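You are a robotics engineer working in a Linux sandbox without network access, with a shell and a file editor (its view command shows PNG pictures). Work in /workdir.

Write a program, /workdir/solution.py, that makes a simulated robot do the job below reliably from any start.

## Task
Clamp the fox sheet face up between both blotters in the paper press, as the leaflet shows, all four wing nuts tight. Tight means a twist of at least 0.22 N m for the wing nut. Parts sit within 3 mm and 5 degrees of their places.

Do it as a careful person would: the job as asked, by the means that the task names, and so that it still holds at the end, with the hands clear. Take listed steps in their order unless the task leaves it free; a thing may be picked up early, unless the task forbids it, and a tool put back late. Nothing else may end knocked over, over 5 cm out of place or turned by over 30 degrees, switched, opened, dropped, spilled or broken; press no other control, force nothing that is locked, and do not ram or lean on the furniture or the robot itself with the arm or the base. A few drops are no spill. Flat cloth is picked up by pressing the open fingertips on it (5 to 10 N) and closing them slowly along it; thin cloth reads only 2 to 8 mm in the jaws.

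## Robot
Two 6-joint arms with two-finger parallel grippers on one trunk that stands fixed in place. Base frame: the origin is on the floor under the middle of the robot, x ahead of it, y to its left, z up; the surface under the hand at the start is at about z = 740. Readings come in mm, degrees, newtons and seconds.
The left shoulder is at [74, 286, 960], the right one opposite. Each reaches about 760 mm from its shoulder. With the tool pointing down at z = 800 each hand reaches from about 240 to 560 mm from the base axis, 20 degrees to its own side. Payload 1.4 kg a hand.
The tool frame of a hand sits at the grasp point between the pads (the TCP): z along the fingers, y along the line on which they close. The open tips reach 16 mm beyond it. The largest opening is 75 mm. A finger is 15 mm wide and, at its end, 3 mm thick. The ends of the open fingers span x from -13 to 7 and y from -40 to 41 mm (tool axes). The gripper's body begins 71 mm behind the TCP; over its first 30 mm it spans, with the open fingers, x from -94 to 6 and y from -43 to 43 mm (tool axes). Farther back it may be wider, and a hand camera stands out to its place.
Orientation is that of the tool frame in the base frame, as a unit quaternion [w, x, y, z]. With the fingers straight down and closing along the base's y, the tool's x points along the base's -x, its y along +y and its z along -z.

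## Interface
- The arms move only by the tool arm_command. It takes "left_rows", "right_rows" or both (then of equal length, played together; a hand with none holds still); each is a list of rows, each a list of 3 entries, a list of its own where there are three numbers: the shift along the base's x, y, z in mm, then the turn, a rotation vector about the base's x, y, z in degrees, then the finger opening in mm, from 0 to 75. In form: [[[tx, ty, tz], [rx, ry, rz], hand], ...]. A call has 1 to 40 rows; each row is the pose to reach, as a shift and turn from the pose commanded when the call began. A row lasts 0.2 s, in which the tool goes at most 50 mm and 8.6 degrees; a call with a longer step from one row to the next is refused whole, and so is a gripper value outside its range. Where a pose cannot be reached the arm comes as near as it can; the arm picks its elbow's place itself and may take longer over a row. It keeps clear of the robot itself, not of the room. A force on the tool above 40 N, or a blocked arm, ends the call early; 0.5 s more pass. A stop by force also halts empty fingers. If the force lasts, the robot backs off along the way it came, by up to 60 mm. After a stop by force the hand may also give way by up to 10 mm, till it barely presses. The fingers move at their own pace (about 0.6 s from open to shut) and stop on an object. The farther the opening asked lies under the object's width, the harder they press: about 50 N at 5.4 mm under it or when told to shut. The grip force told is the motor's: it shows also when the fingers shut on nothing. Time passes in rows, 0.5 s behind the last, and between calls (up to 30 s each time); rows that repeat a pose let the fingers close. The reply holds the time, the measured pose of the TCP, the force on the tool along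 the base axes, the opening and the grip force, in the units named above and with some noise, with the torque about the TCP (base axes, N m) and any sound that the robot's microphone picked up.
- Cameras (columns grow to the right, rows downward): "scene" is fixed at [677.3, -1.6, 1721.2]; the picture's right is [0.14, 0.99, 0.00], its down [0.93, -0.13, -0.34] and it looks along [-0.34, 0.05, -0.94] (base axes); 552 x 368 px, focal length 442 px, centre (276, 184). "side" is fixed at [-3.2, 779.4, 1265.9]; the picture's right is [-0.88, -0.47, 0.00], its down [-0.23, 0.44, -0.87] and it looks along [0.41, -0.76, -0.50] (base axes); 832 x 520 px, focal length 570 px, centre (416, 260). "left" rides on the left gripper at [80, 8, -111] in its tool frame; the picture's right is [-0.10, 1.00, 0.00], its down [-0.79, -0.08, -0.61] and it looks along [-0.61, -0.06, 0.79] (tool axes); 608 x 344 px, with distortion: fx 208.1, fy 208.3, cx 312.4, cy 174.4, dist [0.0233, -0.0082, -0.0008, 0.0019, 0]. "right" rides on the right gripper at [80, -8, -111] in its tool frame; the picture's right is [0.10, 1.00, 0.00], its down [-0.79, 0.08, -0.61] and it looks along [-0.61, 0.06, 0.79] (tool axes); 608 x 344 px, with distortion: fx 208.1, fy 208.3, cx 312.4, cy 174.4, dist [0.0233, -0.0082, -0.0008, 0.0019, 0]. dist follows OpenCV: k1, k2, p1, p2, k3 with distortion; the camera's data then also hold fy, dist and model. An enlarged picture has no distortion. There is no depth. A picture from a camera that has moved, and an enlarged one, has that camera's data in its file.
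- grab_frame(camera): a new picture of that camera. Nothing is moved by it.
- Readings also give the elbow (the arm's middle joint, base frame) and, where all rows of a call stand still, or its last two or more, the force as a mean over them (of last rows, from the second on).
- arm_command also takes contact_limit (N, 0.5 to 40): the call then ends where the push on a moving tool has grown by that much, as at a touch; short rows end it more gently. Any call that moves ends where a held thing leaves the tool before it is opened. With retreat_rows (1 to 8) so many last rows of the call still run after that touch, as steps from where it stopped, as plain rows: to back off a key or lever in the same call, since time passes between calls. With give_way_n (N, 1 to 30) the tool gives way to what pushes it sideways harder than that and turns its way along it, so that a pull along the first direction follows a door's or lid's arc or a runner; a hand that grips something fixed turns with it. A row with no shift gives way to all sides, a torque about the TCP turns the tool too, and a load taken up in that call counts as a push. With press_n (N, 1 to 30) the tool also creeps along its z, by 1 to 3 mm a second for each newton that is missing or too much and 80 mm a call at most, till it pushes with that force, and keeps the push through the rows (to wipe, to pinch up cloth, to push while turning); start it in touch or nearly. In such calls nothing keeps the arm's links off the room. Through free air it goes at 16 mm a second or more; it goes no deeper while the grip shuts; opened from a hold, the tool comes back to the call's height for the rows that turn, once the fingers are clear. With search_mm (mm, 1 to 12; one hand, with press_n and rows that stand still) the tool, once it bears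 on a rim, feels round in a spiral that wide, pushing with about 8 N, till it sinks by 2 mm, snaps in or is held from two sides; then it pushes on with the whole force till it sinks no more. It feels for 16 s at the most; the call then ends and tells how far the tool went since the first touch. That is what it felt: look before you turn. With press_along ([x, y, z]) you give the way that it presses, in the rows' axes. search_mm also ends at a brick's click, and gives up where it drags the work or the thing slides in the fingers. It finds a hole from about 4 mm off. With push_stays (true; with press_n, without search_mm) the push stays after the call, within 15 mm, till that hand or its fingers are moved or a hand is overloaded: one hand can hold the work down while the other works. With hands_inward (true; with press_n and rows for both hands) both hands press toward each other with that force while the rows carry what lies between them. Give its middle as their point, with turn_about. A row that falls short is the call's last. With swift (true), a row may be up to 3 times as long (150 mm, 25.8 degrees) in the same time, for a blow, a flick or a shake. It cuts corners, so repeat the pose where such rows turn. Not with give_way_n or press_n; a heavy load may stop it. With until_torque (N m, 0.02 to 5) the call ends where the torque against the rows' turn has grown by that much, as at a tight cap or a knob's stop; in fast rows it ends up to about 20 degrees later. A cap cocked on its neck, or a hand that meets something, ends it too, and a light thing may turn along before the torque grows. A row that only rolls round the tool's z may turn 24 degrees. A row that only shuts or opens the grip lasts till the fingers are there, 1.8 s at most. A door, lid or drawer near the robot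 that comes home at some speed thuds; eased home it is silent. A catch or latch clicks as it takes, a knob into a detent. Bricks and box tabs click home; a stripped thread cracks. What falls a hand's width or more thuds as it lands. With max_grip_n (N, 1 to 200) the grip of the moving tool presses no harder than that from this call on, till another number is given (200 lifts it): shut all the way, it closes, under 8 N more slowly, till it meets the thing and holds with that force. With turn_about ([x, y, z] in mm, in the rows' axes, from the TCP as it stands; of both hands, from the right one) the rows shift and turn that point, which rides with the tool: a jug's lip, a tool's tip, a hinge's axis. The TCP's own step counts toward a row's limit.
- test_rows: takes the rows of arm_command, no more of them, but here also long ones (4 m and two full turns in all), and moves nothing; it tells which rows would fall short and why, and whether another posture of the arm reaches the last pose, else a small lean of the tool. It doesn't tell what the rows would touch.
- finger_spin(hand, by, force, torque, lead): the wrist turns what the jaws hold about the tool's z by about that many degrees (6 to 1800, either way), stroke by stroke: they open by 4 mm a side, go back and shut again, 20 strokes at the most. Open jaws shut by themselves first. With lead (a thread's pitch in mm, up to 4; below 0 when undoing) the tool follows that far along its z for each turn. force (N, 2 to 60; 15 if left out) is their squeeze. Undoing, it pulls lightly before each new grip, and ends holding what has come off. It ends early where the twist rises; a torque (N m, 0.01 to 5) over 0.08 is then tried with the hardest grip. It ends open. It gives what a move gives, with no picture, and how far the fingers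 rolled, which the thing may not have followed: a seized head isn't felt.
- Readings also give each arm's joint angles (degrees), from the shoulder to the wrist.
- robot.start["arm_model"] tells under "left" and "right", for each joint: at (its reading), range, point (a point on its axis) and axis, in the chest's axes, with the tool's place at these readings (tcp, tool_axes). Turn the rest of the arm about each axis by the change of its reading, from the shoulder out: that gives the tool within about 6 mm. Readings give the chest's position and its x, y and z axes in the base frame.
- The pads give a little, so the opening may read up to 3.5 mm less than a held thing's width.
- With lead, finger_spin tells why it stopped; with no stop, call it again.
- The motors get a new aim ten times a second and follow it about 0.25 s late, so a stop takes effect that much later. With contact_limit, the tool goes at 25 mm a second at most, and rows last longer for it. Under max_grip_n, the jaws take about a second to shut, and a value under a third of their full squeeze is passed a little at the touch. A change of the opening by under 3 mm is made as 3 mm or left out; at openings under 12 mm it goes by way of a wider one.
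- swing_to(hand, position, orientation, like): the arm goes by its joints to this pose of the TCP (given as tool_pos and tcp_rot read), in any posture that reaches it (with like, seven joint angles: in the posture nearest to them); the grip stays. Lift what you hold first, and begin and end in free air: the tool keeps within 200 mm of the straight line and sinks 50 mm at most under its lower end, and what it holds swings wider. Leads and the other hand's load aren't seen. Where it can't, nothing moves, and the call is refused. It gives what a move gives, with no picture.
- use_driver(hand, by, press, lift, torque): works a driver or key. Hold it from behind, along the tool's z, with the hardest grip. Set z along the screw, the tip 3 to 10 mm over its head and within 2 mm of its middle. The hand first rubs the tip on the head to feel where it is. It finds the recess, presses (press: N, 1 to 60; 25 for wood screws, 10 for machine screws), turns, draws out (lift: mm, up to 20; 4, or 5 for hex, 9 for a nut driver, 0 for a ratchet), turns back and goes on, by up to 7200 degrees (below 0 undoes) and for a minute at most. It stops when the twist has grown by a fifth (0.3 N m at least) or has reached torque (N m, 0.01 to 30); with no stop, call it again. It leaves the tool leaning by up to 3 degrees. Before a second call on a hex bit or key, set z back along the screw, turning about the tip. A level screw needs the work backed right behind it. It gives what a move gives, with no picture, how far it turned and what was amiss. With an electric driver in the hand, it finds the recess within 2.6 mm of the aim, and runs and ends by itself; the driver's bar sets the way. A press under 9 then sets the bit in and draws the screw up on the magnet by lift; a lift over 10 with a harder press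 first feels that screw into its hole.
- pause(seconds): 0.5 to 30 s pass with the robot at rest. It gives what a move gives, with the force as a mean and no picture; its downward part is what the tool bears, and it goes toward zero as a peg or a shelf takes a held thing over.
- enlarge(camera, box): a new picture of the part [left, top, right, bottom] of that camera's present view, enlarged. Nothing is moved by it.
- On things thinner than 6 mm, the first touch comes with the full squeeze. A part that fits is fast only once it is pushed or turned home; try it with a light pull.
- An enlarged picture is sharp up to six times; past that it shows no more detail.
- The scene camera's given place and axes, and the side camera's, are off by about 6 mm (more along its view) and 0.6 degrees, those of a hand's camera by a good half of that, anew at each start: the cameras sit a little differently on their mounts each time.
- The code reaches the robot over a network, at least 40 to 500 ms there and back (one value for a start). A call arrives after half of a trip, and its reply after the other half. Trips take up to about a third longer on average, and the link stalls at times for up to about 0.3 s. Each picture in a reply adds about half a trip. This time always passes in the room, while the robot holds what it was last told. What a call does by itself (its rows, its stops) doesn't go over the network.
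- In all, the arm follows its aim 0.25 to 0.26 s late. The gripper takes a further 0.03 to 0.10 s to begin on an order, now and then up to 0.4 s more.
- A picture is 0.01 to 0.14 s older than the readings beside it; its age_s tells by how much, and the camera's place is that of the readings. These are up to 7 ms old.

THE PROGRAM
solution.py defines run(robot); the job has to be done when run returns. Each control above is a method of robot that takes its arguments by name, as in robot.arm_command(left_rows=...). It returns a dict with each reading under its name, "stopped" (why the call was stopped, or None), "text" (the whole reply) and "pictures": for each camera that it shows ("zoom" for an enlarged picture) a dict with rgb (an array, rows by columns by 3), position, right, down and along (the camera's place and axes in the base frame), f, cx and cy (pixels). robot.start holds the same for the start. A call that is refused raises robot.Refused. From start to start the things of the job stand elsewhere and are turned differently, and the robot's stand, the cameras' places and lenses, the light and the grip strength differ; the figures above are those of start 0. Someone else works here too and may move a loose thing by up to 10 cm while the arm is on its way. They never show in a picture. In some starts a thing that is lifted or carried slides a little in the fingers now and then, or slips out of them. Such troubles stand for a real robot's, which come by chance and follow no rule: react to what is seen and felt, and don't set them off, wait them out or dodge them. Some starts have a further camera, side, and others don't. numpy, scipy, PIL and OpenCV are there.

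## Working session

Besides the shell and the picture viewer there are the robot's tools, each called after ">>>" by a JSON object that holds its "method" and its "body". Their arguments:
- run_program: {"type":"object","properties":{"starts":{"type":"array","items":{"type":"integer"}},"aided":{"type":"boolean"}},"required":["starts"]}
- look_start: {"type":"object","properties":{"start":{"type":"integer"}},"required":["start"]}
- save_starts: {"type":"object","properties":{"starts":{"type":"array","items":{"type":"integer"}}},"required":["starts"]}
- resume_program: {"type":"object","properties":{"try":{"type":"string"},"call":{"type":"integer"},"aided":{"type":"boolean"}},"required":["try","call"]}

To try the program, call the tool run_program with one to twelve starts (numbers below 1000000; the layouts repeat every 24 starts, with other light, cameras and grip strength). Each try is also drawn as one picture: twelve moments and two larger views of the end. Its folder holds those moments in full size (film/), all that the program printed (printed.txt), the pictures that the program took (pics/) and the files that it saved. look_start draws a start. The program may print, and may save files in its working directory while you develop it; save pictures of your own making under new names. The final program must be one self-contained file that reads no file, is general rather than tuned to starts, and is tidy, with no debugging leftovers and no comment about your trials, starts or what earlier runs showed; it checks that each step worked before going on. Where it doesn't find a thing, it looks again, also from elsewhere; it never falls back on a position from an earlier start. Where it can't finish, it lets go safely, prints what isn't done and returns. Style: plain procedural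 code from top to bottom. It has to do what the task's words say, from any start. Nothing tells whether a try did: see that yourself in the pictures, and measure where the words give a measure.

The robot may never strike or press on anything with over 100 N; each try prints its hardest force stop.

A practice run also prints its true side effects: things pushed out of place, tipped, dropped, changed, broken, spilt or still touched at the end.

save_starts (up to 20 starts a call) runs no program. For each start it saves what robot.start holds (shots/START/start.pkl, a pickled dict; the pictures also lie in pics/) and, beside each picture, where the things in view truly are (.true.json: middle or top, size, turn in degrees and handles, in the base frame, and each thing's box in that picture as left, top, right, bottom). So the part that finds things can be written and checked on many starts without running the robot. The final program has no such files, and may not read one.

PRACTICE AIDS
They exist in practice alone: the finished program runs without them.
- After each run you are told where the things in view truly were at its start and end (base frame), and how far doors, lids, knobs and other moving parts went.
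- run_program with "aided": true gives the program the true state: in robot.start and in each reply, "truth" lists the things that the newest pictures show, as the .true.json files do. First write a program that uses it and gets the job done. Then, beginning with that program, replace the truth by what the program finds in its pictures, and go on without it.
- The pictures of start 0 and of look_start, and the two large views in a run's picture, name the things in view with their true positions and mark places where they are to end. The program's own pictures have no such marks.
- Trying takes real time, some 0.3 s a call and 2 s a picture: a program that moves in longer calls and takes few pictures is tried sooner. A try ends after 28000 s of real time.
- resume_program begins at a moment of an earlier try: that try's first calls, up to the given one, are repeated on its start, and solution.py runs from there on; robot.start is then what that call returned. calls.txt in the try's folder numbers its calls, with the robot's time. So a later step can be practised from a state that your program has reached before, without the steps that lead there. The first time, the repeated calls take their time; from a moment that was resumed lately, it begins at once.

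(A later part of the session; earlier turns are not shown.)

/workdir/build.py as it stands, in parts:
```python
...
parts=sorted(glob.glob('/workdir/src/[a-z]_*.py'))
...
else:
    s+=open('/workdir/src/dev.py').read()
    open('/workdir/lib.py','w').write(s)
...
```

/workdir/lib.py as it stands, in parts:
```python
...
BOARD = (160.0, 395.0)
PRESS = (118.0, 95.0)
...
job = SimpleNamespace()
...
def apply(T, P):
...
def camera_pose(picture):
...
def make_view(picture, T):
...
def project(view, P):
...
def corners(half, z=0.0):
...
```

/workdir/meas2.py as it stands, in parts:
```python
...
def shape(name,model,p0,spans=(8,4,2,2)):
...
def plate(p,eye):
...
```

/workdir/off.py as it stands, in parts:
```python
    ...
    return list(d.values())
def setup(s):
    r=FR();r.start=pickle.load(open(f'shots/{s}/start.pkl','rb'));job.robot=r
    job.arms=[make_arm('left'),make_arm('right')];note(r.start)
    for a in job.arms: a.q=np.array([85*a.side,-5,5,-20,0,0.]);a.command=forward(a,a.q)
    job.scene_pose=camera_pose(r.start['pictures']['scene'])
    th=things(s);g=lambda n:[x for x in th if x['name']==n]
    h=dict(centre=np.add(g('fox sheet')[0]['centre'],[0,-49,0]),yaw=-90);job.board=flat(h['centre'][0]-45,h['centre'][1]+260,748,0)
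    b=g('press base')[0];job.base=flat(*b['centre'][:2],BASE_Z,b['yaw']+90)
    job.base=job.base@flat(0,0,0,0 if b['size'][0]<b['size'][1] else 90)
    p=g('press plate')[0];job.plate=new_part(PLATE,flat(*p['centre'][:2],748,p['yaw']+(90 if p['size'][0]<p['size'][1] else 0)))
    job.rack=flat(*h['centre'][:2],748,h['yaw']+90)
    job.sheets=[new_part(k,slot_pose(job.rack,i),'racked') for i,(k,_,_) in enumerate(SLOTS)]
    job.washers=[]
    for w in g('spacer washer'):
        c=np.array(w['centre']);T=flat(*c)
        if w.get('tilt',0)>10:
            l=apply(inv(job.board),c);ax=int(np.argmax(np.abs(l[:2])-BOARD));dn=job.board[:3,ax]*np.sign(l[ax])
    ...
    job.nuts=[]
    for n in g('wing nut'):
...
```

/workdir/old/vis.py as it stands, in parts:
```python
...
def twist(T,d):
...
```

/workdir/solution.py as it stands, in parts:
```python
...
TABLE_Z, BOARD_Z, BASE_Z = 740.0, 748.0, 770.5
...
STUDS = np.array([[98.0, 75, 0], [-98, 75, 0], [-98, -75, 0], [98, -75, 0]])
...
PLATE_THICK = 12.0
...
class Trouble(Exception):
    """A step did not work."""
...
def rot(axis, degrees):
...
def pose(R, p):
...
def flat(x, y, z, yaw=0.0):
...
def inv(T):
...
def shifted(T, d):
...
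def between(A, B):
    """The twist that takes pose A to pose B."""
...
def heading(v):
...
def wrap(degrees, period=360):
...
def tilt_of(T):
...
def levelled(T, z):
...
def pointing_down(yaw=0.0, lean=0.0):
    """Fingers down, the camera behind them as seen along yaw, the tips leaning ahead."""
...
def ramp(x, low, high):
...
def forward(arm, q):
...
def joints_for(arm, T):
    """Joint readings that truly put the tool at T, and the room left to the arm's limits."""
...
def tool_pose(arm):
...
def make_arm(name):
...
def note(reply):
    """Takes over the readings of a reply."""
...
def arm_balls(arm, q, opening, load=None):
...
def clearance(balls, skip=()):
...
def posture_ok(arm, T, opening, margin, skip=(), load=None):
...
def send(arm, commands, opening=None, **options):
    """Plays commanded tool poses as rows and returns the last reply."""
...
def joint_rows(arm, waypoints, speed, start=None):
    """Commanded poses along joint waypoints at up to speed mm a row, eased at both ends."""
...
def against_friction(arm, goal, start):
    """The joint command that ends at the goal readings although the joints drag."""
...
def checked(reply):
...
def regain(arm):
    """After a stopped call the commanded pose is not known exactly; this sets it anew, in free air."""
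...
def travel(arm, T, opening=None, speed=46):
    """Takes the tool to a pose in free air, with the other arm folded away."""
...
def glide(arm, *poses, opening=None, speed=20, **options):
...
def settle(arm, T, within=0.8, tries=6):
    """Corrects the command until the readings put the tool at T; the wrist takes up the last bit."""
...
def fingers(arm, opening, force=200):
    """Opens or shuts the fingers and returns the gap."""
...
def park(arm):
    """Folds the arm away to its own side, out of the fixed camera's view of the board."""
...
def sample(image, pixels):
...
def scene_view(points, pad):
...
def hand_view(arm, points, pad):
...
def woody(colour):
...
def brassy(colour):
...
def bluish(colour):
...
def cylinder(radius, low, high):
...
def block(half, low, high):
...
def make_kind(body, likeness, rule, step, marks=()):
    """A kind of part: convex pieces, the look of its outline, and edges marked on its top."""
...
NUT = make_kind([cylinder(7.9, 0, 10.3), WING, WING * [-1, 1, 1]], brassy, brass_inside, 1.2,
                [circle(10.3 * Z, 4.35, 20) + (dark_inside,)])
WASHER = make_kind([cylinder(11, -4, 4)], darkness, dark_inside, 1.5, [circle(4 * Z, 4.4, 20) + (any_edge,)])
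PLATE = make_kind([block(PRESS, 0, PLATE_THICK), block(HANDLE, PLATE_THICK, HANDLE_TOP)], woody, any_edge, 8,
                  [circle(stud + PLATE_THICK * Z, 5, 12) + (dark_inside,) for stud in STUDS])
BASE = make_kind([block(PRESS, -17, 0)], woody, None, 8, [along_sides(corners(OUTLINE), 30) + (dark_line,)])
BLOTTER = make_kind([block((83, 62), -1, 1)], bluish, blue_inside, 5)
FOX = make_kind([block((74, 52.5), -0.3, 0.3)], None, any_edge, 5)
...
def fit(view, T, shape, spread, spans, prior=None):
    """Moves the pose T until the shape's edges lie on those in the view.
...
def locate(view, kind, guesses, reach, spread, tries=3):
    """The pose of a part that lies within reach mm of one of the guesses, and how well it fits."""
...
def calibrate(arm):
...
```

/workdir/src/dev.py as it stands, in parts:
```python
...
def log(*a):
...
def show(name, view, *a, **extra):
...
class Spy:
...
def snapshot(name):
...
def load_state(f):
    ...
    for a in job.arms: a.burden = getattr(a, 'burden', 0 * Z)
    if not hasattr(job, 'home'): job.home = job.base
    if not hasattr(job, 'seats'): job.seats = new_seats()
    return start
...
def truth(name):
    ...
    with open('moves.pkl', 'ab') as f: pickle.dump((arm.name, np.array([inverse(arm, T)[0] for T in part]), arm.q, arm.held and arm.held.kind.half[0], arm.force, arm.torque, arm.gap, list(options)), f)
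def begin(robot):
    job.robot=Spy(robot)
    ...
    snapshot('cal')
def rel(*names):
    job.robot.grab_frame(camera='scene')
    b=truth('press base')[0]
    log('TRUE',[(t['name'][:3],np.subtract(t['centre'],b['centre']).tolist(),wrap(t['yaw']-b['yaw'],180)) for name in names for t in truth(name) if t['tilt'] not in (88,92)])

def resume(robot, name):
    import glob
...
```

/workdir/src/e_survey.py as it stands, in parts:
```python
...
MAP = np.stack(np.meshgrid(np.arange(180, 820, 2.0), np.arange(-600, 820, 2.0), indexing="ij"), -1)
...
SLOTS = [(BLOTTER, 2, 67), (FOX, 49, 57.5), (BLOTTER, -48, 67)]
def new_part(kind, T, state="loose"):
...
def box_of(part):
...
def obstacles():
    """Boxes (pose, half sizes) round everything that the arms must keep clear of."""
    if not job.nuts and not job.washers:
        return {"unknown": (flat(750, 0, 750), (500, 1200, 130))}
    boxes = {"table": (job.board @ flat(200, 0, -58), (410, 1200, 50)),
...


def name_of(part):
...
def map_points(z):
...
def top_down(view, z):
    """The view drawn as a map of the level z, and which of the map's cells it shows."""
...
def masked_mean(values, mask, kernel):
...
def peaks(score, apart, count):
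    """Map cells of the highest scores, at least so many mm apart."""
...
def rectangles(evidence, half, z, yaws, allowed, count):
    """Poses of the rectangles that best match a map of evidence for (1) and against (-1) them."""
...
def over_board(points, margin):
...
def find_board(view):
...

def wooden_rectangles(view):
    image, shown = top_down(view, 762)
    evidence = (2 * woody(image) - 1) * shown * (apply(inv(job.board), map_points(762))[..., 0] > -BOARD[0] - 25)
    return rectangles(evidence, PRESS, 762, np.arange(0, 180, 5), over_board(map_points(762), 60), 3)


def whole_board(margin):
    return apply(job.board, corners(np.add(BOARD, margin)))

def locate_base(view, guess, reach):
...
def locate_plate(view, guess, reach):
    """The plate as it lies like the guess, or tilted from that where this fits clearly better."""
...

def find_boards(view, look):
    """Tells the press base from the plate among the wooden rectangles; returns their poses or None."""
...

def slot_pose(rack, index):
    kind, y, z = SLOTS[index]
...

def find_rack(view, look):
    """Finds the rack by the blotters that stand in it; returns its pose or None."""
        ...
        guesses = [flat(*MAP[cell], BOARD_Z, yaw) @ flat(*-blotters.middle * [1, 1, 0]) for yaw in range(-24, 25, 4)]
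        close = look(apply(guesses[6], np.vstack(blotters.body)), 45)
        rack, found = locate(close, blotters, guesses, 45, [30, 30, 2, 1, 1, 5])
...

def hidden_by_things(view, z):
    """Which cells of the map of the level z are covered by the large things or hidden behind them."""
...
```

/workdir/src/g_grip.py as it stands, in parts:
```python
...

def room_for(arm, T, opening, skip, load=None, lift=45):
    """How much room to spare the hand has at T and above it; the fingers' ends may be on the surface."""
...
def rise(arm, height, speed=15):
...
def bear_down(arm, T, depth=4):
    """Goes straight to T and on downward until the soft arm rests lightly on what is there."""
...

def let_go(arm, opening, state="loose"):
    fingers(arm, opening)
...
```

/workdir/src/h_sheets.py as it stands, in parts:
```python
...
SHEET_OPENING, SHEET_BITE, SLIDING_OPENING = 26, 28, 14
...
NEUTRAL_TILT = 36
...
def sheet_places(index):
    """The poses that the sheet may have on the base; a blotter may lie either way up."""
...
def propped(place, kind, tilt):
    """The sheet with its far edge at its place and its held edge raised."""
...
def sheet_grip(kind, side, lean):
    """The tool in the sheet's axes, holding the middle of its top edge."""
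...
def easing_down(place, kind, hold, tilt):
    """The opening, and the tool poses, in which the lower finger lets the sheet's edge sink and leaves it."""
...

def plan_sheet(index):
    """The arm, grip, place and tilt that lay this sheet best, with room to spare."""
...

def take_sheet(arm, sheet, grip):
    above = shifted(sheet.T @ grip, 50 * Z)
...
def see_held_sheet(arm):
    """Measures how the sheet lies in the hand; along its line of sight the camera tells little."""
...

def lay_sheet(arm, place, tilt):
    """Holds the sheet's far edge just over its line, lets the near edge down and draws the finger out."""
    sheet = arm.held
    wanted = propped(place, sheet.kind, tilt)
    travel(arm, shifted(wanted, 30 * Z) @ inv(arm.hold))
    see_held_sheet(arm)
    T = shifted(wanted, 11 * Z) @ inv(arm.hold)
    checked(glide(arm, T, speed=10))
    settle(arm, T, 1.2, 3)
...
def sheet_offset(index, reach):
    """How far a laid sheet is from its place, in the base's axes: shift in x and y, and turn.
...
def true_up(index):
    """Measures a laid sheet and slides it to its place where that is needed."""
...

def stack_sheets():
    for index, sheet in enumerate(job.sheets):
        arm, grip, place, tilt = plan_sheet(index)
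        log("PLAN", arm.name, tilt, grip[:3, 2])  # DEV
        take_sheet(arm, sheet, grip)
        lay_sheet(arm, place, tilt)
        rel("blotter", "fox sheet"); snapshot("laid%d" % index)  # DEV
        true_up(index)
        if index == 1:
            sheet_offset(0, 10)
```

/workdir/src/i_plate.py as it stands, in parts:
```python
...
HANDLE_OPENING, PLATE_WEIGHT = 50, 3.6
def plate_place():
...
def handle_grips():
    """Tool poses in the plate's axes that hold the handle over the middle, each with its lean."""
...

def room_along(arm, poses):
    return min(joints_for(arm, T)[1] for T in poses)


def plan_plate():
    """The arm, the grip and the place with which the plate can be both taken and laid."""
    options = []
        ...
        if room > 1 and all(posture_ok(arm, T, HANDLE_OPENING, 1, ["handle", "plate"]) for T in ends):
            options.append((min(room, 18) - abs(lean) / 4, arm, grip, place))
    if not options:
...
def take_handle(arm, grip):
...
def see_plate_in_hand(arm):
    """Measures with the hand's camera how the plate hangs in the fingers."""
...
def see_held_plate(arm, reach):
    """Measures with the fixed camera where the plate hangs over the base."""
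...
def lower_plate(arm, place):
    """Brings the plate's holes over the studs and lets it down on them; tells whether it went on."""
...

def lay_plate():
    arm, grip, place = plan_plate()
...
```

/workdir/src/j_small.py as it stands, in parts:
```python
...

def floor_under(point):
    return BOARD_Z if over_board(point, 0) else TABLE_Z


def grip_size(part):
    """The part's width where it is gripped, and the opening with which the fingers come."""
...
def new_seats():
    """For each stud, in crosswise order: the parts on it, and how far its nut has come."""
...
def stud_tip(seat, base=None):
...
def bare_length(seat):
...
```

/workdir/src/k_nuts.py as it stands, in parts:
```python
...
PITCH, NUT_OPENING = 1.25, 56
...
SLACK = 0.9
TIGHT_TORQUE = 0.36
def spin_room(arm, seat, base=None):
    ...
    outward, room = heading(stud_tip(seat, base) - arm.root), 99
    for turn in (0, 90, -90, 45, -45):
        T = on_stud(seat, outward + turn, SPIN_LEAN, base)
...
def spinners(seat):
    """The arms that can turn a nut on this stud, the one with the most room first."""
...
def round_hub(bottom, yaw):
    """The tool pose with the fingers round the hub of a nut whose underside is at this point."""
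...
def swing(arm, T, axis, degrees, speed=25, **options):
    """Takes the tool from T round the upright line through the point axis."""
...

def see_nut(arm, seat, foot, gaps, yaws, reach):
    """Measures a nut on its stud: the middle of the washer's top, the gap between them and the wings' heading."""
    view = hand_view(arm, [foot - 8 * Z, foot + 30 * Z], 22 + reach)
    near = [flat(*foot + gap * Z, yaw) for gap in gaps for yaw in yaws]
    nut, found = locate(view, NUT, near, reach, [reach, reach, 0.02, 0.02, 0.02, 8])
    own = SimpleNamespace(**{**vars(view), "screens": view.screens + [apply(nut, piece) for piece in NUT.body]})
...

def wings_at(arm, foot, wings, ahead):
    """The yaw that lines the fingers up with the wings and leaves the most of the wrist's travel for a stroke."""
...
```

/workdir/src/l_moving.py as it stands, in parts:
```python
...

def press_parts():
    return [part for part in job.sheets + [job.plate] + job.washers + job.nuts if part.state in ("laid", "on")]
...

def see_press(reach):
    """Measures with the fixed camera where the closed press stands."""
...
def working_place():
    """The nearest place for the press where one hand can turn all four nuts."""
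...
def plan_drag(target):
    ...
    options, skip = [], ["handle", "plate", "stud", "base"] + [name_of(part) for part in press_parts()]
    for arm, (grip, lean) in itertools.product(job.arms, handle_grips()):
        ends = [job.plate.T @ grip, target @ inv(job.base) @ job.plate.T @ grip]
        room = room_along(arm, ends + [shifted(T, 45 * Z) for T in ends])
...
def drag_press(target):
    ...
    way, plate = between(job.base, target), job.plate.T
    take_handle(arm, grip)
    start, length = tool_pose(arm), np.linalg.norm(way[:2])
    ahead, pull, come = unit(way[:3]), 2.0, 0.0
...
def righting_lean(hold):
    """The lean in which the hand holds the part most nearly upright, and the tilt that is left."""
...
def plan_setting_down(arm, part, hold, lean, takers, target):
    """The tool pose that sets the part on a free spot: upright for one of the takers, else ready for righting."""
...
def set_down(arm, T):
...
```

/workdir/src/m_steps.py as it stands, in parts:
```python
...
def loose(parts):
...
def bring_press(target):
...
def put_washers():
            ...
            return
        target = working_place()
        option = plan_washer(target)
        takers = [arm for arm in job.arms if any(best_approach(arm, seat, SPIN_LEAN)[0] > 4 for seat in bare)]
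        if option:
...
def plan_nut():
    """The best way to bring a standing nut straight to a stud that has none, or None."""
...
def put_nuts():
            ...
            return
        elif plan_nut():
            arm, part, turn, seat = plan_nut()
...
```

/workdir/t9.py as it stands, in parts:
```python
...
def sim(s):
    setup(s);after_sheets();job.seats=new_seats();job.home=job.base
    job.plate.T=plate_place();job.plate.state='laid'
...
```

```bash
cd /workdir && cat > t10.py <<'E'
from off import *
for s in range(40):
    setup(s);st=job.robot.start;p=st['pictures']['scene'];v=make_view(p,camera_pose(p))
    def m(P):
        px=project(v,np.reshape(P,(-1,3)));return np.minimum(px,np.array([552,368])-px).min()
    r=dict(w=min(m(w.T[:3,3]) for w in job.washers),n=min(m(w.T[:3,3]) for w in job.nuts),p=m(apply(job.plate.T,corners(PRESS))),r=m(apply(job.sheets[2].T,corners((83,62)))),b=m(apply(job.board,corners(BOARD))))
    if min(r.values())<25 or len(job.washers)<4 or len(job.nuts)<4: print(s,{k:int(x) for k,x in r.items()},len(job.washers),len(job.nuts),p['position'],int(p['f']))
E
python3 t10.py
```

```text
1 {'w': 86, 'n': 47, 'p': 102, 'r': 44, 'b': 16} 4 4 [ 454.3   -2.2 1952.8] 387
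2 {'w': 150, 'n': 129, 'p': 72, 'r': 48, 'b': 24} 4 4 [ 804.1  121.  1847.1] 470
8 {'w': 42, 'n': 61, 'p': 57, 'r': 52, 'b': 22} 4 4 [ 478.2   10.1 1917.3] 439
9 {'w': 66, 'n': 106, 'p': 1, 'r': 106, 'b': -16} 4 4 [ 653.7  327.1 1735.8] 395
11 {'w': 92, 'n': 114, 'p': -7, 'r': 122, 'b': 3} 4 4 [ 624.3  252.8 2134.3] 505
14 {'w': 101, 'n': 69, 'p': 22, 'r': 70, 'b': 41} 4 4 [ 459.5  156.5 1807.5] 348
15 {'w': 42, 'n': 69, 'p': 4, 'r': 81, 'b': -14} 4 4 [ 487.5  169.4 1795.4] 411
22 {'w': 120, 'n': 134, 'p': 21, 'r': 149, 'b': 15} 4 4 [ 528.4  149.  1883.4] 414
24 {'w': 115, 'n': 117, 'p': 34, 'r': 125, 'b': -4} 4 4 [ 582.   203.1 1749.6] 386
25 {'w': 136, 'n': 96, 'p': 116, 'r': 37, 'b': 14} 4 4 [ 615.5   82.7 1935.7] 376
28 {'w': 79, 'n': 106, 'p': 5, 'r': 98, 'b': -7} 4 4 [ 464.3  297.2 1816.3] 396
38 {'w': 52, 'n': 127, 'p': 39, 'r': 37, 'b': 7} 4 4 [ 135.8  268.5 1743. ] 486
```

```bash
cd /workdir && python3 - <<'E'
# ---- nuts
s=open('src/k_nuts.py').read()
s=s.replace('for turn in (0, 90, -90, 45, -45):','for turn in (0, 108, -108, 54, -54):')
a=s.index('def wings_at')
s=s[:a]+'''def wings_at(arm, foot, wings):
    """The yaw that lines the fingers up with the wings, and how far the wrist can turn on from there."""
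    outward = heading(foot - arm.root)
    ahead = 20 + wrap(wings - outward - 20, 180)
    return outward + ahead, ahead + 106


def come_to_nut(arm, seat):
    """Brings the open fingers to a nut on its stud and measures it."""
    foot = stud_tip(seat) - bare_length(seat) * Z
    gap, wings = seat.nut.T[2, 3] - foot[2], heading(seat.nut.T[:3, 0])
    if np.linalg.norm(tool_pose(arm)[:3, 3] - foot) > 45:
        travel(arm, shifted(round_hub(foot + gap * Z, wings_at(arm, foot, wings)[0]), 26 * Z), NUT_OPENING)
    return see_nut(arm, seat, foot, gap, wings + np.arange(0, 180, 15))


def take_hub(arm, bottom, yaw):
    """Turns the open fingers round the stud to the yaw and shuts them on the nut's hub."""
    T, here, outward = round_hub(bottom, yaw), tool_pose(arm), heading(bottom - arm.root)
    start = outward + wrap(heading(-here[:3, 0]) - outward)
    height = (here[2, 3] - T[2, 3]) * (here[2, 3] - T[2, 3] > 8)
    if abs(yaw - start) > 3:
        checked(swing(arm, shifted(round_hub(bottom, start), height * Z), bottom, yaw - start))
    if height:
        checked(glide(arm, T, speed=10))
    settle(arm, T, 1.8, 3)
    gap = fingers(arm, 0)
    log("hub", between(T, tool_pose(arm))[:3], gap)  # DEV
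    if not 12 < gap < 17.5:
        raise Trouble("the fingers did not close on a nut's hub")
    return T


def turn_nut(arm, bottom, wings, degrees, torque, speed):
    """Turns a nut in strokes by the degrees or up to the torque; tells whether the torque stopped it."""
    while degrees > 20:
        yaw, travel_left = wings_at(arm, bottom, wings)
        stroke = min(degrees, 180, travel_left)
        reply = swing(arm, take_hub(arm, bottom, yaw), bottom, -stroke, speed, until_torque=torque)
        log("stroke", stroke, wrap(yaw - heading(-tool_pose(arm)[:3, 0]) - 90) + 90, arm.torque[2], arm.gap, reply["stopped"])  # DEV
        fingers(arm, NUT_OPENING)
        regain(arm)
        if reply["stopped"]:
            return True
        bottom, wings, degrees = bottom - stroke * PITCH / 360 * Z, yaw - stroke + 1, degrees - stroke
    return False


def run_down(arm, seat):
    """Turns a started nut down until it is close over its washer."""
    for _ in range(5):
        foot, gap, wings = come_to_nut(arm, seat)
        degrees = (gap - SLACK) / PITCH * 360
        seat.down = degrees < 90
        if seat.down:
            break
        turn_nut(arm, foot + gap * Z, wings, min(degrees, 1260), 0.2, 25)
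    checked(rise(arm, 35))
    if not seat.down:
        raise Trouble("a nut does not run down")


def tighten(arm, seat):
    """Turns a nut by half a turn at the most; tells whether it got tight and how far it went."""
    foot, gap, wings = come_to_nut(arm, seat)
    tight = turn_nut(arm, foot + gap * Z, wings, 180, TIGHT_TORQUE, 9)
    went = (wings - see_nut(arm, seat, foot, gap, wings + np.arange(0, 180, 15))[2] + 10) % 180 - 10
    log("TIGHTEN", seat.index, gap, tight, went)  # DEV
    checked(rise(arm, 35))
    return tight, went


'''
s=s.replace('''def see_nut(arm, seat, foot, gaps, yaws, reach):''','def see_nut(arm, seat, foot, gap, yaws):')
s=s.replace('''22 + reach)
    near = [flat(*foot + gap * Z, yaw) for gap in gaps for yaw in yaws]
    nut, found = locate(view, NUT, near, reach, [reach, reach, 0.02, 0.02, 0.02, 8])''','''28)
    nut, found = locate(view, NUT, [flat(*foot + gap * Z, yaw) for yaw in yaws], 12, [10, 10, 0.02, 0.02, 0.02, 8])''')
open('src/k_nuts.py','w').write(s)

# ---- sheets
s=open('src/h_sheets.py').read()
a=s.index('def plan_sheet');b=s.index('def take_sheet')
s=s[:a]+'''def plan_laying(arm, index, grip):
    """The rating, the place and the tilt for each way to lay a sheet that is held so."""
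    kind, options = job.sheets[index].kind, []
    skip = [name_of(other) for other in job.sheets[:index + 1]]
    for place in sheet_places(index):
        for tilt in sorted(range(28, 70, 4), key=lambda tilt: abs(tilt - NEUTRAL_TILT)):
            held = propped(place, kind, tilt) @ grip
            opening, poses = easing_down(place, kind, inv(grip), tilt)
            room = room_along(arm, [held, shifted(held, 30 * Z)] + poses)
            if (room > 2 and posture_ok(arm, held, 4, 8, skip)
                    and all(posture_ok(arm, T, opening, 8, skip + ["base"]) for T in poses[2:])):
                options.append((min(room, 8) - abs(tilt - NEUTRAL_TILT), place, tilt))
                break
    return options


def plan_sheet(index):
    """The arm and the grip that lay this sheet best, with room to spare."""
    sheet, options = job.sheets[index], []
    skip = [name_of(other) for other in job.sheets[:index + 1]]
    for arm, side, lean in itertools.product(job.arms, (1, -1), (-12, 0, 12, 24, 36)):
        grip = sheet_grip(sheet.kind, side, lean)
        room = room_along(arm, [sheet.T @ grip, shifted(sheet.T @ grip, 50 * Z)])
        if room > 2 and posture_ok(arm, sheet.T @ grip, SHEET_OPENING, 6, skip):
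            options += [(rating + min(room - 8, 0) - abs(lean) / 4 - 2 * arm.side, arm, grip)
                        for rating, _, _ in plan_laying(arm, index, grip)]
    if not options:
        raise Trouble("no hand can bring the sheet to the press")
    return max(options, key=lambda o: o[0])[1:]


'''+s[b:]
s=s.replace('''def lay_sheet(arm, place, tilt):
    """Holds the sheet's far edge just over its line, lets the near edge down and draws the finger out."""
    sheet = arm.held
''','''def lay_sheet(arm, index):
    """Holds the sheet's far edge just over its line, lets the near edge down and draws the finger out."""
    sheet, options = arm.held, plan_laying(arm, index, inv(arm.hold))
    if not options:
        raise Trouble("the hand cannot lay the sheet as it holds it")
    _, place, tilt = max(options, key=lambda o: o[0])
    log("PLAN", arm.name, tilt, inv(arm.hold)[:3, 2])  # DEV
''')
s=s.replace('''    travel(arm, shifted(wanted, 30 * Z) @ inv(arm.hold))
    see_held_sheet(arm)
''','''    travel(arm, shifted(wanted, 30 * Z) @ inv(arm.hold))
    see_held_sheet(arm)
    check_base(arm)
''')
a=s.index('def stack_sheets')
s=s[:a]+'''def stack_sheets():
    for index, sheet in enumerate(job.sheets):
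        if sheet.state == "racked":
            arm, grip = plan_sheet(index)
            take_sheet(arm, sheet, grip)
        if sheet.state == "held":
            lay_sheet(holder_of(sheet), index)
            rel("blotter", "fox sheet"); snapshot("laid%d" % index)  # DEV
        if index == job.stacked:
            true_up(index)
            if index == 1:
                sheet_offset(0, 10)
            job.stacked += 1
    rel("blotter", "fox sheet"); snapshot("sheets")  # DEV


'''
s=s.replace('''def lay_sheet(arm, index):''','''def check_base(arm):
    """Makes sure with the fixed camera that the base, as far as it shows, still stands where it did."""
    view = scene_view(apply(job.base, corners(PRESS)), 15)
    view.screens += [apply(tool_pose(arm) @ arm.hold, piece) for piece in arm.held.kind.body]
    rim = make_kind(BASE.body, woody, any_edge, 8, BASE.marks)
    T, found = fit(view, job.base, rim, [3, 3, 0.02, 0.02, 0.02, 1], [8, 5, 3])
    show("base", view, between(job.base, T), found)  # DEV
    if found < 0.25 or np.linalg.norm(between(job.base, T)) > 3.5:
        raise Trouble("the base is not where it was")


def lay_sheet(arm, index):''')
open('src/h_sheets.py','w').write(s)

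s=open('src/i_plate.py').read()
s=s.replace('''def room_along(arm, poses):
    return min(joints_for(arm, T)[1] for T in poses)


''','')
a=s.index('def lay_plate')
s=s[:a]+'''def take_plate():
    arm, grip = plan_plate()
    log("PLAN", arm.name, grip[:3, 2])  # DEV
    take_handle(arm, grip)
    arm.burden = -PLATE_WEIGHT * Z
    lifted = shifted(tool_pose(arm), 70 * Z)
    checked(glide(arm, lifted, speed=10))
    settle(arm, lifted, 4)
    see_plate_in_hand(arm)


def put_plate_back(arm):
    """Sets the held plate down where it was taken."""
    T = levelled(job.plate.T, job.plate.T[2, 3]) @ inv(arm.hold)
    if between(T, tool_pose(arm))[2] > 10:
        travel(arm, shifted(T, 50 * Z), speed=30)
    checked(glide(arm, T, speed=6))
    arm.burden, arm.sag = 0 * Z, np.zeros(6)
    bear_down(arm, T, 2)
    let_go(arm, HANDLE_OPENING)


def lay_plate():
    if job.plate.state == "laid":
        return
    take_plate()
    arm = holder_of(job.plate)
    place = max((plate_place() @ flat(0, 0, 0, yaw) for yaw in (0, 180)),
                key=lambda place: room_along(arm, [shifted(place, z * Z) @ inv(arm.hold) for z in (0, 60)]))
    travel(arm, shifted(place, 60 * Z) @ inv(arm.hold), speed=30)
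    see_held_plate(arm, 12)
    checked(glide(arm, shifted(place, 40 * Z) @ inv(arm.hold), speed=8))
    if not any(lower_plate(arm, place) for _ in range(3)):
        raise Trouble("the plate does not go on the studs")
    arm.sag = np.zeros(6)
    checked(send(arm, [forward(arm, arm.q)]))
    let_go(arm, HANDLE_OPENING, "laid")
    job.plate.T = place
    checked(rise(arm, 45))
    park(arm)
    rel("blotter", "press plate"); snapshot("plate")  # DEV


'''
s=s.replace('options.append((min(room, 18) - abs(lean) / 4, arm, grip, place))','options.append((min(room, 18) - abs(lean) / 4, arm, grip))').replace('"""The arm, the grip and the place with which the plate can be both taken and laid."""','"""The arm and the grip with which the plate can be both taken and laid."""')
open('src/i_plate.py','w').write(s)

s=open('src/g_grip.py').read()
s=s.replace('''def room_for(''','''def room_along(arm, poses):
    return min(joints_for(arm, T)[1] for T in poses)


def room_for(''')
s=s.replace('''def let_go(''','''def holder_of(part):
    return next(arm for arm in job.arms if arm.held is part)


def let_go(''')
open('src/g_grip.py','w').write(s)

s=open('src/j_small.py').read()
s=s.replace('''def floor_under(point):
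    return BOARD_Z if over_board(point, 0) else TABLE_Z


''','')
open('src/j_small.py','w').write(s)

# ---- survey
s=open('src/e_survey.py').read()
s=s.replace('''    if not job.nuts and not job.washers:
''','''    if not job.surveyed:
''')
a=s.index('def wooden_rectangles');b=s.index('def whole_board')
s=s[:a]+'''def wooden_rectangles(view):
    image, shown = top_down(view, 762)
    wood = np.maximum(woody(image), bluish(image) * (job.sheets[0].state == "laid"))
    evidence = (2 * wood - 1) * shown * (apply(inv(job.board), map_points(762))[..., 0] > -BOARD[0] - 25)
    return rectangles(evidence, PRESS, 762, np.arange(0, 180, 5), over_board(map_points(762), 60), 3)


'''+s[b:]
a=s.index('def find_boards');b=s.index('def slot_pose')
s=s[:a]+'''def find_base(view):
    for T in wooden_rectangles(view):
        close = scene_view(apply(T, corners(PRESS)), 35)
        base, found = locate_base(close, levelled(T, BASE_Z), 30)
        show("base", close, T[:3, 3], found)  # DEV
        if found > 0.6:
            return base
    return None


def find_plate(view):
    """The plate on the board or, once it is laid, on the press."""
    laid = job.plate.state == "laid"
    for T in wooden_rectangles(view):
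        if laid or np.linalg.norm((T - job.base)[:2, 3]) > 120:
            close = scene_view(apply(T, corners(PRESS)), 35)
            plate, found = locate_plate(close, levelled(T, job.plate.T[2, 3] if laid else BOARD_Z), 30)
            show("plate", close, T[:3, 3], found)  # DEV
            if found > 0.55:
                return plate
    return None


'''+s[b:]
s=s.replace('def find_rack(view, look):','def find_rack(view):').replace('close = look(apply(guesses[6]','close = scene_view(apply(guesses[6]')
a=s.index('def hidden_by_things')
s=s[:a]+'''def hidden_by_things(view, z, on_plate):
    """Which cells of the map of the level z are covered by the large things or hidden behind them."""
    bodies = [apply(job.plate.T, PLATE.body[1]), apply(job.rack, block((70, 70), 0, 28))]
    bodies += [apply(sheet.T, sheet.kind.body[0]) for sheet in job.sheets if sheet.state == "racked"]
    bodies += [apply(job.base, cylinder(20, 0, 45) + stud) for stud in STUDS]
    bodies += [] if on_plate else [apply(job.base, BASE.body[0]), apply(job.plate.T, PLATE.body[0])]
    mask = np.zeros(view.image.shape[:2], "u1")
    for body in bodies + view.screens:
        if apply(inv(view.T), body)[:, 2].min() > 20:
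            cv2.fillConvexPoly(mask, cv2.convexHull(project(view, body).astype("i4")), 1)
    return sample(mask.astype("f4"), project(view, map_points(z))) > 0.1


def over_plate(points):
    return (np.abs(apply(inv(job.plate.T), points)[..., :2]) < PRESS).all(-1)


def resting_poses(kind, x, y):
    """The ways in which a nut or a washer can lie at this place, and how far a fit may leave them."""
    level = BOARD_Z if over_board([x, y, BOARD_Z], 0) else TABLE_Z
    if over_plate([x, y, BOARD_Z]):
        level = job.plate.T[2, 3] + PLATE_THICK
    if kind is NUT:
        upright = [flat(x, y, level, yaw) for yaw in range(0, 180, 15)]
        lying = [flat(x, y, level + 8, yaw) @ pose(rot(X, -90), -10 * Y) for yaw in range(0, 360, 15)]
        return upright + lying, [20, 20, 1.5, 4, 4, 15]
    beyond = np.abs(apply(inv(job.board), [x, y, BOARD_Z])[:2]) - BOARD
    if abs(beyond.max()) > 14 or level > BOARD_Z:
        return [flat(x, y, level + 4)], [20, 20, 1.5, 2, 2, 1]
    poses = [flat(x, y, BOARD_Z + 4), flat(x, y, TABLE_Z + 4)]
    for axis in np.flatnonzero(beyond > -14):
        downhill = job.board[:3, axis] * np.sign(([x, y, BOARD_Z] - job.board[:3, 3]) @ job.board[:3, axis])
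        poses += [pose(rot(np.cross(Z, downhill), tilt), [x, y, BOARD_Z + 1.5]) for tilt in (22, 40)]
    return poses, [20, 20, 1.5, 10, 10, 10]


def find_small(view, look, kind, parts, on_plate=False):
    """Adds to the parts the loose nuts or washers that the view shows, each confirmed by a closer look."""
    z = job.plate.T[2, 3] + PLATE_THICK + 6 if on_plate else BOARD_Z + 6
    image, shown = top_down(view, z)
    shown &= ~hidden_by_things(view, z, on_plate) & (over_plate(map_points(z)) == on_plate)
    radius = np.hypot(*np.mgrid[-30:31:2, -30:31:2])
    inner = 10 if kind is WASHER else 14
    values = kind.likeness(image)
    score = (masked_mean(values, shown, radius < inner)
             - masked_mean(values, shown, (radius > inner + 4) & (radius < inner + 12)))
    if kind is WASHER and not on_plate:
        score *= 1 - ramp(cv2.blur(brassy(image).astype("f4"), (9, 9)), 0.05, 0.2)
    local = apply(inv(job.board), map_points(z))
    allowed = shown & over_board(map_points(z), 130) & (local[..., 0] > -BOARD[0] - 45) & (local[..., 0] < BOARD[0] + 22)
    for cell in peaks((score - 0.08) * allowed, 20, 9):
        if len(parts) == 4:
            break
        if any(np.linalg.norm(MAP[cell] - box_of(part)[0][:2, 3]) < 14 for part in parts):
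            continue
        guesses, spread = resting_poses(kind, *MAP[cell])
        close = look([*MAP[cell], z], 35)
        T, found = locate(close, kind, guesses, 14, spread, 4)
        show("small", close, MAP[cell], score[cell], T[:3, 3], tilt_of(T), found)  # DEV
        if found > 0.55 and all(np.linalg.norm(T[:3, 3] - part.T[:3, 3]) > 12 for part in parts):
            parts.append(new_part(kind, T))


def viewpoints():
    """Wide views of the board, each with a way to look closer: from the fixed camera, then from the hands."""
    for _ in range(2):
        yield scene_view(whole_board(100), 0), scene_view
    for arm, y in ((job.arms[0], 430), (job.arms[0], 130), (job.arms[1], -130), (job.arms[1], -330)):
        if not arm.held:
            travel(arm, pose(pointing_down(0, -20), [370, y, 960]), 75)
            yield hand_view(arm, whole_board(100), 0), lambda points, pad: hand_view(arm, points, pad)
            park(arm)


def search(finder, name):
    for view, _ in viewpoints():
        T = finder(view)
        if T is not None:
            return T
    raise Trouble("the %s was not found" % name)


def search_small(kind, parts, everywhere):
    """Finds the loose washers or nuts anew."""
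    parts[:] = [part for part in parts if part.state != "loose"]
    for view, look in viewpoints():
        for on_plate in (False, True):
            if len(parts) < 4:
                find_small(view, look, kind, parts, on_plate)
        if len(parts) == 4 or not everywhere:
            return


def press_parts():
    return [part for part in job.sheets + [job.plate] + job.washers + job.nuts if part.state in ("laid", "on")]


def press_is_at(base):
    """Notes a new place of the base and of all that is on it; the base looks the same from both ends."""
    base = base @ flat(0, 0, 0, 180 * (base[:3, 0] @ job.base[:3, 0] < 0))
    for part in press_parts():
        part.T = base @ inv(job.base) @ part.T
    job.base = base


def level_camera():
    """Finds the board and the base, and corrects the fixed camera so that the base is level and at its height."""
    find_board(scene_view(map_points(BOARD_Z)[::30, ::30], 0))
    base = search(find_base, "press base")
    job.base = levelled(base, BASE_Z)
    job.scene_pose = job.base @ inv(base) @ job.scene_pose
    find_board(scene_view(whole_board(100), 0))


def survey():
    """Finds all the things where they are now."""
    for arm in job.arms:
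        park(arm)
    if job.base is None:
        level_camera()
    elif job.plate.state == "laid":
        plate = levelled(search(find_plate, "press"), BASE_Z)
        press_is_at(plate)
    else:
        press_is_at(levelled(search(find_base, "press base"), BASE_Z))
    if job.plate.state == "loose":
        job.plate.T = search(find_plate, "plate")
    if job.sheets[2].state == "racked":
        job.rack = search(find_rack, "rack of sheets")
    for i, sheet in enumerate(job.sheets):
        sheet.T = slot_pose(job.rack, i) if sheet.state == "racked" else sheet.T
    search_small(WASHER, job.washers, job.plate.state == "laid")
    search_small(NUT, job.nuts, job.plate.state == "laid")
    job.surveyed = True


'''
open('src/e_survey.py','w').write(s)

s=open('src/l_moving.py').read()
a=s.index('def press_parts');b=s.index('def see_press')
s=s[:a]+s[b:]
s=s.replace('''    for arm, (grip, lean) in itertools.product(job.arms, handle_grips()):
        ends''','''    for arm, (grip, lean) in itertools.product(job.arms, handle_grips()):
        ends''')
s=s.replace('''    take_handle(arm, grip)
    start, length''','''    job.home = job.base if job.home is None else job.home
    take_handle(arm, grip)
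    start, length''')
open('src/l_moving.py','w').write(s)

s=open('src/m_steps.py').read()
s=s.replace('''            return
        target = working_place()
        option''','''            rel("blotter", "press plate", "spacer washer"); snapshot("washers")  # DEV
            return
        if not loose(job.washers):
            raise Trouble("a washer was not found")
        target = working_place()
        option''')
s=s.replace('''        elif plan_nut():''','''        elif not loose(job.nuts):
            raise Trouble("a nut was not found")
        elif plan_nut():''')
s+='''def tighten_nuts():
    """Goes round crosswise until none of the nuts gives any more at the full twist."""
    firm = 0
    for seat in job.seats * 9:
        arms = spinners(seat)
        if not arms:
            bring_press(working_place())
            continue
        tight, went = tighten(max(arms, key=lambda arm: arm.side), seat)
        firm = 0 if not tight else firm + 1 if went < 12 else 1
        rel("press plate", "wing nut", "press base")  # DEV
        if firm == 4:
            snapshot("tight")  # DEV
            return
    raise Trouble("the nuts are not all tight")


def return_press():
    for _ in range(3):
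        if job.home is None or np.linalg.norm(between(job.base, job.home)) < 3:
            return
        bring_press(job.home)
    if np.linalg.norm(between(job.base, job.home)) > 15:
        raise Trouble("the press is not back at its place")


def calibrate_arms():
    for arm in job.arms:
        if not arm.errors.any():
            calibrate(arm)
    snapshot("cal")  # DEV


# ---------------------------------------------------------------- recovery

def put_away(arm):
    """Sets a held washer or nut down on a free spot."""
    part = arm.held
    checked(rise(arm, 35))
    T = plan_setting_down(arm, part, arm.hold, righting_lean(arm.hold)[0], [], job.base)
    if T is None:
        raise Trouble("there is no free spot for the part in the hand")
    set_down(arm, T)


def make_safe(arm):
    """Relaxes the arm, sets down what it holds, except a sheet, and takes the hand clear."""
    part = arm.held
    arm.burden = arm.burden * Z
    note(job.robot.pause(seconds=1))
    regain(arm)
    send(arm, joint_rows(arm, [against_friction(arm, arm.q, arm.q)], 8))
    if part and part.kind in (BLOTTER, FOX):
        checked(rise(arm, 30))
        return
    if part is job.plate and arm.gap > 12 and arm.burden.any():
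        put_plate_back(arm)
    elif part and part is not job.plate and arm.gap > 8:
        put_away(arm)
    on_press = arm.held is job.plate and any(seat.washer for seat in job.seats)
    arm.burden = 0 * Z
    let_go(arm, max(arm.opening, arm.gap + 16), "laid" if on_press else "loose")
    if clearance(arm_balls(arm, arm.q, arm.opening)) < 25:
        rise(arm, 40)


def attempt(step):
    """Runs a step; after trouble it makes the hands safe, looks round anew and goes on with the step."""
    for tries_left in range(7, -1, -1):
        try:
            if job.troubled:
                for arm in job.arms:
                    make_safe(arm)
                survey()
                job.troubled = False
            return step()
        except (Trouble, job.robot.Refused) as trouble:
            log("TROUBLE", step.__name__, repr(trouble)); snapshot("trouble%d" % job.calls)  # DEV
            job.troubled = True
            if not tries_left:
                raise Trouble(str(trouble))


def start_job(robot):
    job.robot = robot
    job.robot = Spy(robot)  # DEV
    job.arms = [make_arm("left"), make_arm("right")]
    note(robot.start)
    job.scene_pose = camera_pose(robot.start["pictures"]["scene"])
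    job.sheets, job.plate = [new_part(kind, None, "racked") for kind, _, _ in SLOTS], new_part(PLATE, None)
    job.washers, job.nuts, job.seats = [], [], new_seats()
    job.base = job.home = None
    job.stacked, job.surveyed, job.troubled = 0, False, False


STEPS = [(survey, "finding the parts"), (calibrate_arms, "calibrating the arms"), (stack_sheets, "laying the sheets"),
         (lay_plate, "laying the plate"), (put_washers, "putting on the washers"), (put_nuts, "putting on the nuts"),
         (tighten_nuts, "tightening the nuts"), (return_press, "sliding the press back to its place")]


def do_steps(steps):
    for i, (step, _) in enumerate(steps):
        try:
            attempt(step)
        except Trouble as trouble:
            print("Not done: %s (%s)." % (", ".join(name for _, name in steps[i:]), trouble))
            return False
    return True


def run(robot):
    start_job(robot)
    if do_steps(STEPS):
        print("The press is loaded and its four nuts are tight.")
    for arm in job.arms:
        park(arm)
'''
open('src/m_steps.py','w').write(s)

s=open('src/dev.py').read()
a=s.index('def begin');b=s.index('def rel')
s=s[:a]+s[b:]
s=s.replace("""    if not hasattr(job, 'home'): job.home = job.base
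""","""    for k, v in dict(home=None, stacked=3, surveyed=True, troubled=False).items():
        if not hasattr(job, k): setattr(job, k, v)
""")
s=s.replace("""def rel(*names):
    job.robot.grab_frame(camera='scene')
    b=truth('press base')[0]
    log('TRUE',[(t['name'][:3],np.subtract(t['centre'],b['centre']).tolist(),wrap(t['yaw']-b['yaw'],180)) for name in names for t in truth(name) if t['tilt'] not in (88,92)])""","""def rel(*names):
    if not job.truth: return
    job.robot.grab_frame(camera='scene')
    if not truth('press base'): return log('TRUE no base')
    b=truth('press base')[0]
    log('TRUE',b['centre'][:2],b['yaw'],[(t['name'][-5:],np.subtract(t['centre'],b['centre']).tolist(),wrap(t['yaw']-b['yaw'],180),t['tilt']) for name in names for t in truth(name) if t['tilt'] not in (88,92) and t is not b])""")
open('src/dev.py','w').write(s)
E
sed -i 's/^def setup(s):/def setup(s):\n    job.surveyed=True;job.home=None/' off.py; sed -i 's/;job.home=job.base$/;job.home=job.base/' t9.py
python3 build.py && python3 -m pyflakes solution.py 2>/dev/null | head; python3 t9.py 0 7; python3 t5.py | head -3; grep -n "in (BLOTTER, FOX)" solution.py
```

```text
0 12 2379:    if part and part.kind in (BLOTTER, FOX):Traceback (most recent call last):
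  File "/workdir/t9.py", line 26, in <module>
    for s in map(int,sys.argv[1:]): sim(s)
                                    ~~~^^^
  File "/workdir/t9.py", line 22, in sim
    put_washers();put_nuts()
    ~~~~~~~~~~~^^
  File "/workdir/lib.py", line 2270, in put_washers
    rel("blotter", "press plate", "spacer washer"); snapshot("washers")  # DEV
    ~~~^^^^^^^^^^^^^^^^^^^^^^^^^^^^^^^^^^^^^^^^^^^
  File "/workdir/lib.py", line 2513, in rel
    if not job.truth: return
           ^^^^^^^^^
AttributeError: 'types.SimpleNamespace' object has no attribute 'truth'
Traceback (most recent call last):
  File "/workdir/t5.py", line 6, in <module>
    arm,grip,place=plan_plate();print(arm.name,'lean %.0f'%np.degrees(np.arcsin(abs(grip[0,2]))), joints_for(arm,job.plate.T@grip)[0].round(),joints_for(arm,place@grip)[0].round())
    ^^^^^^^^^^^^^^
ValueError: not enough values to unpack (expected 3, got 2)
```

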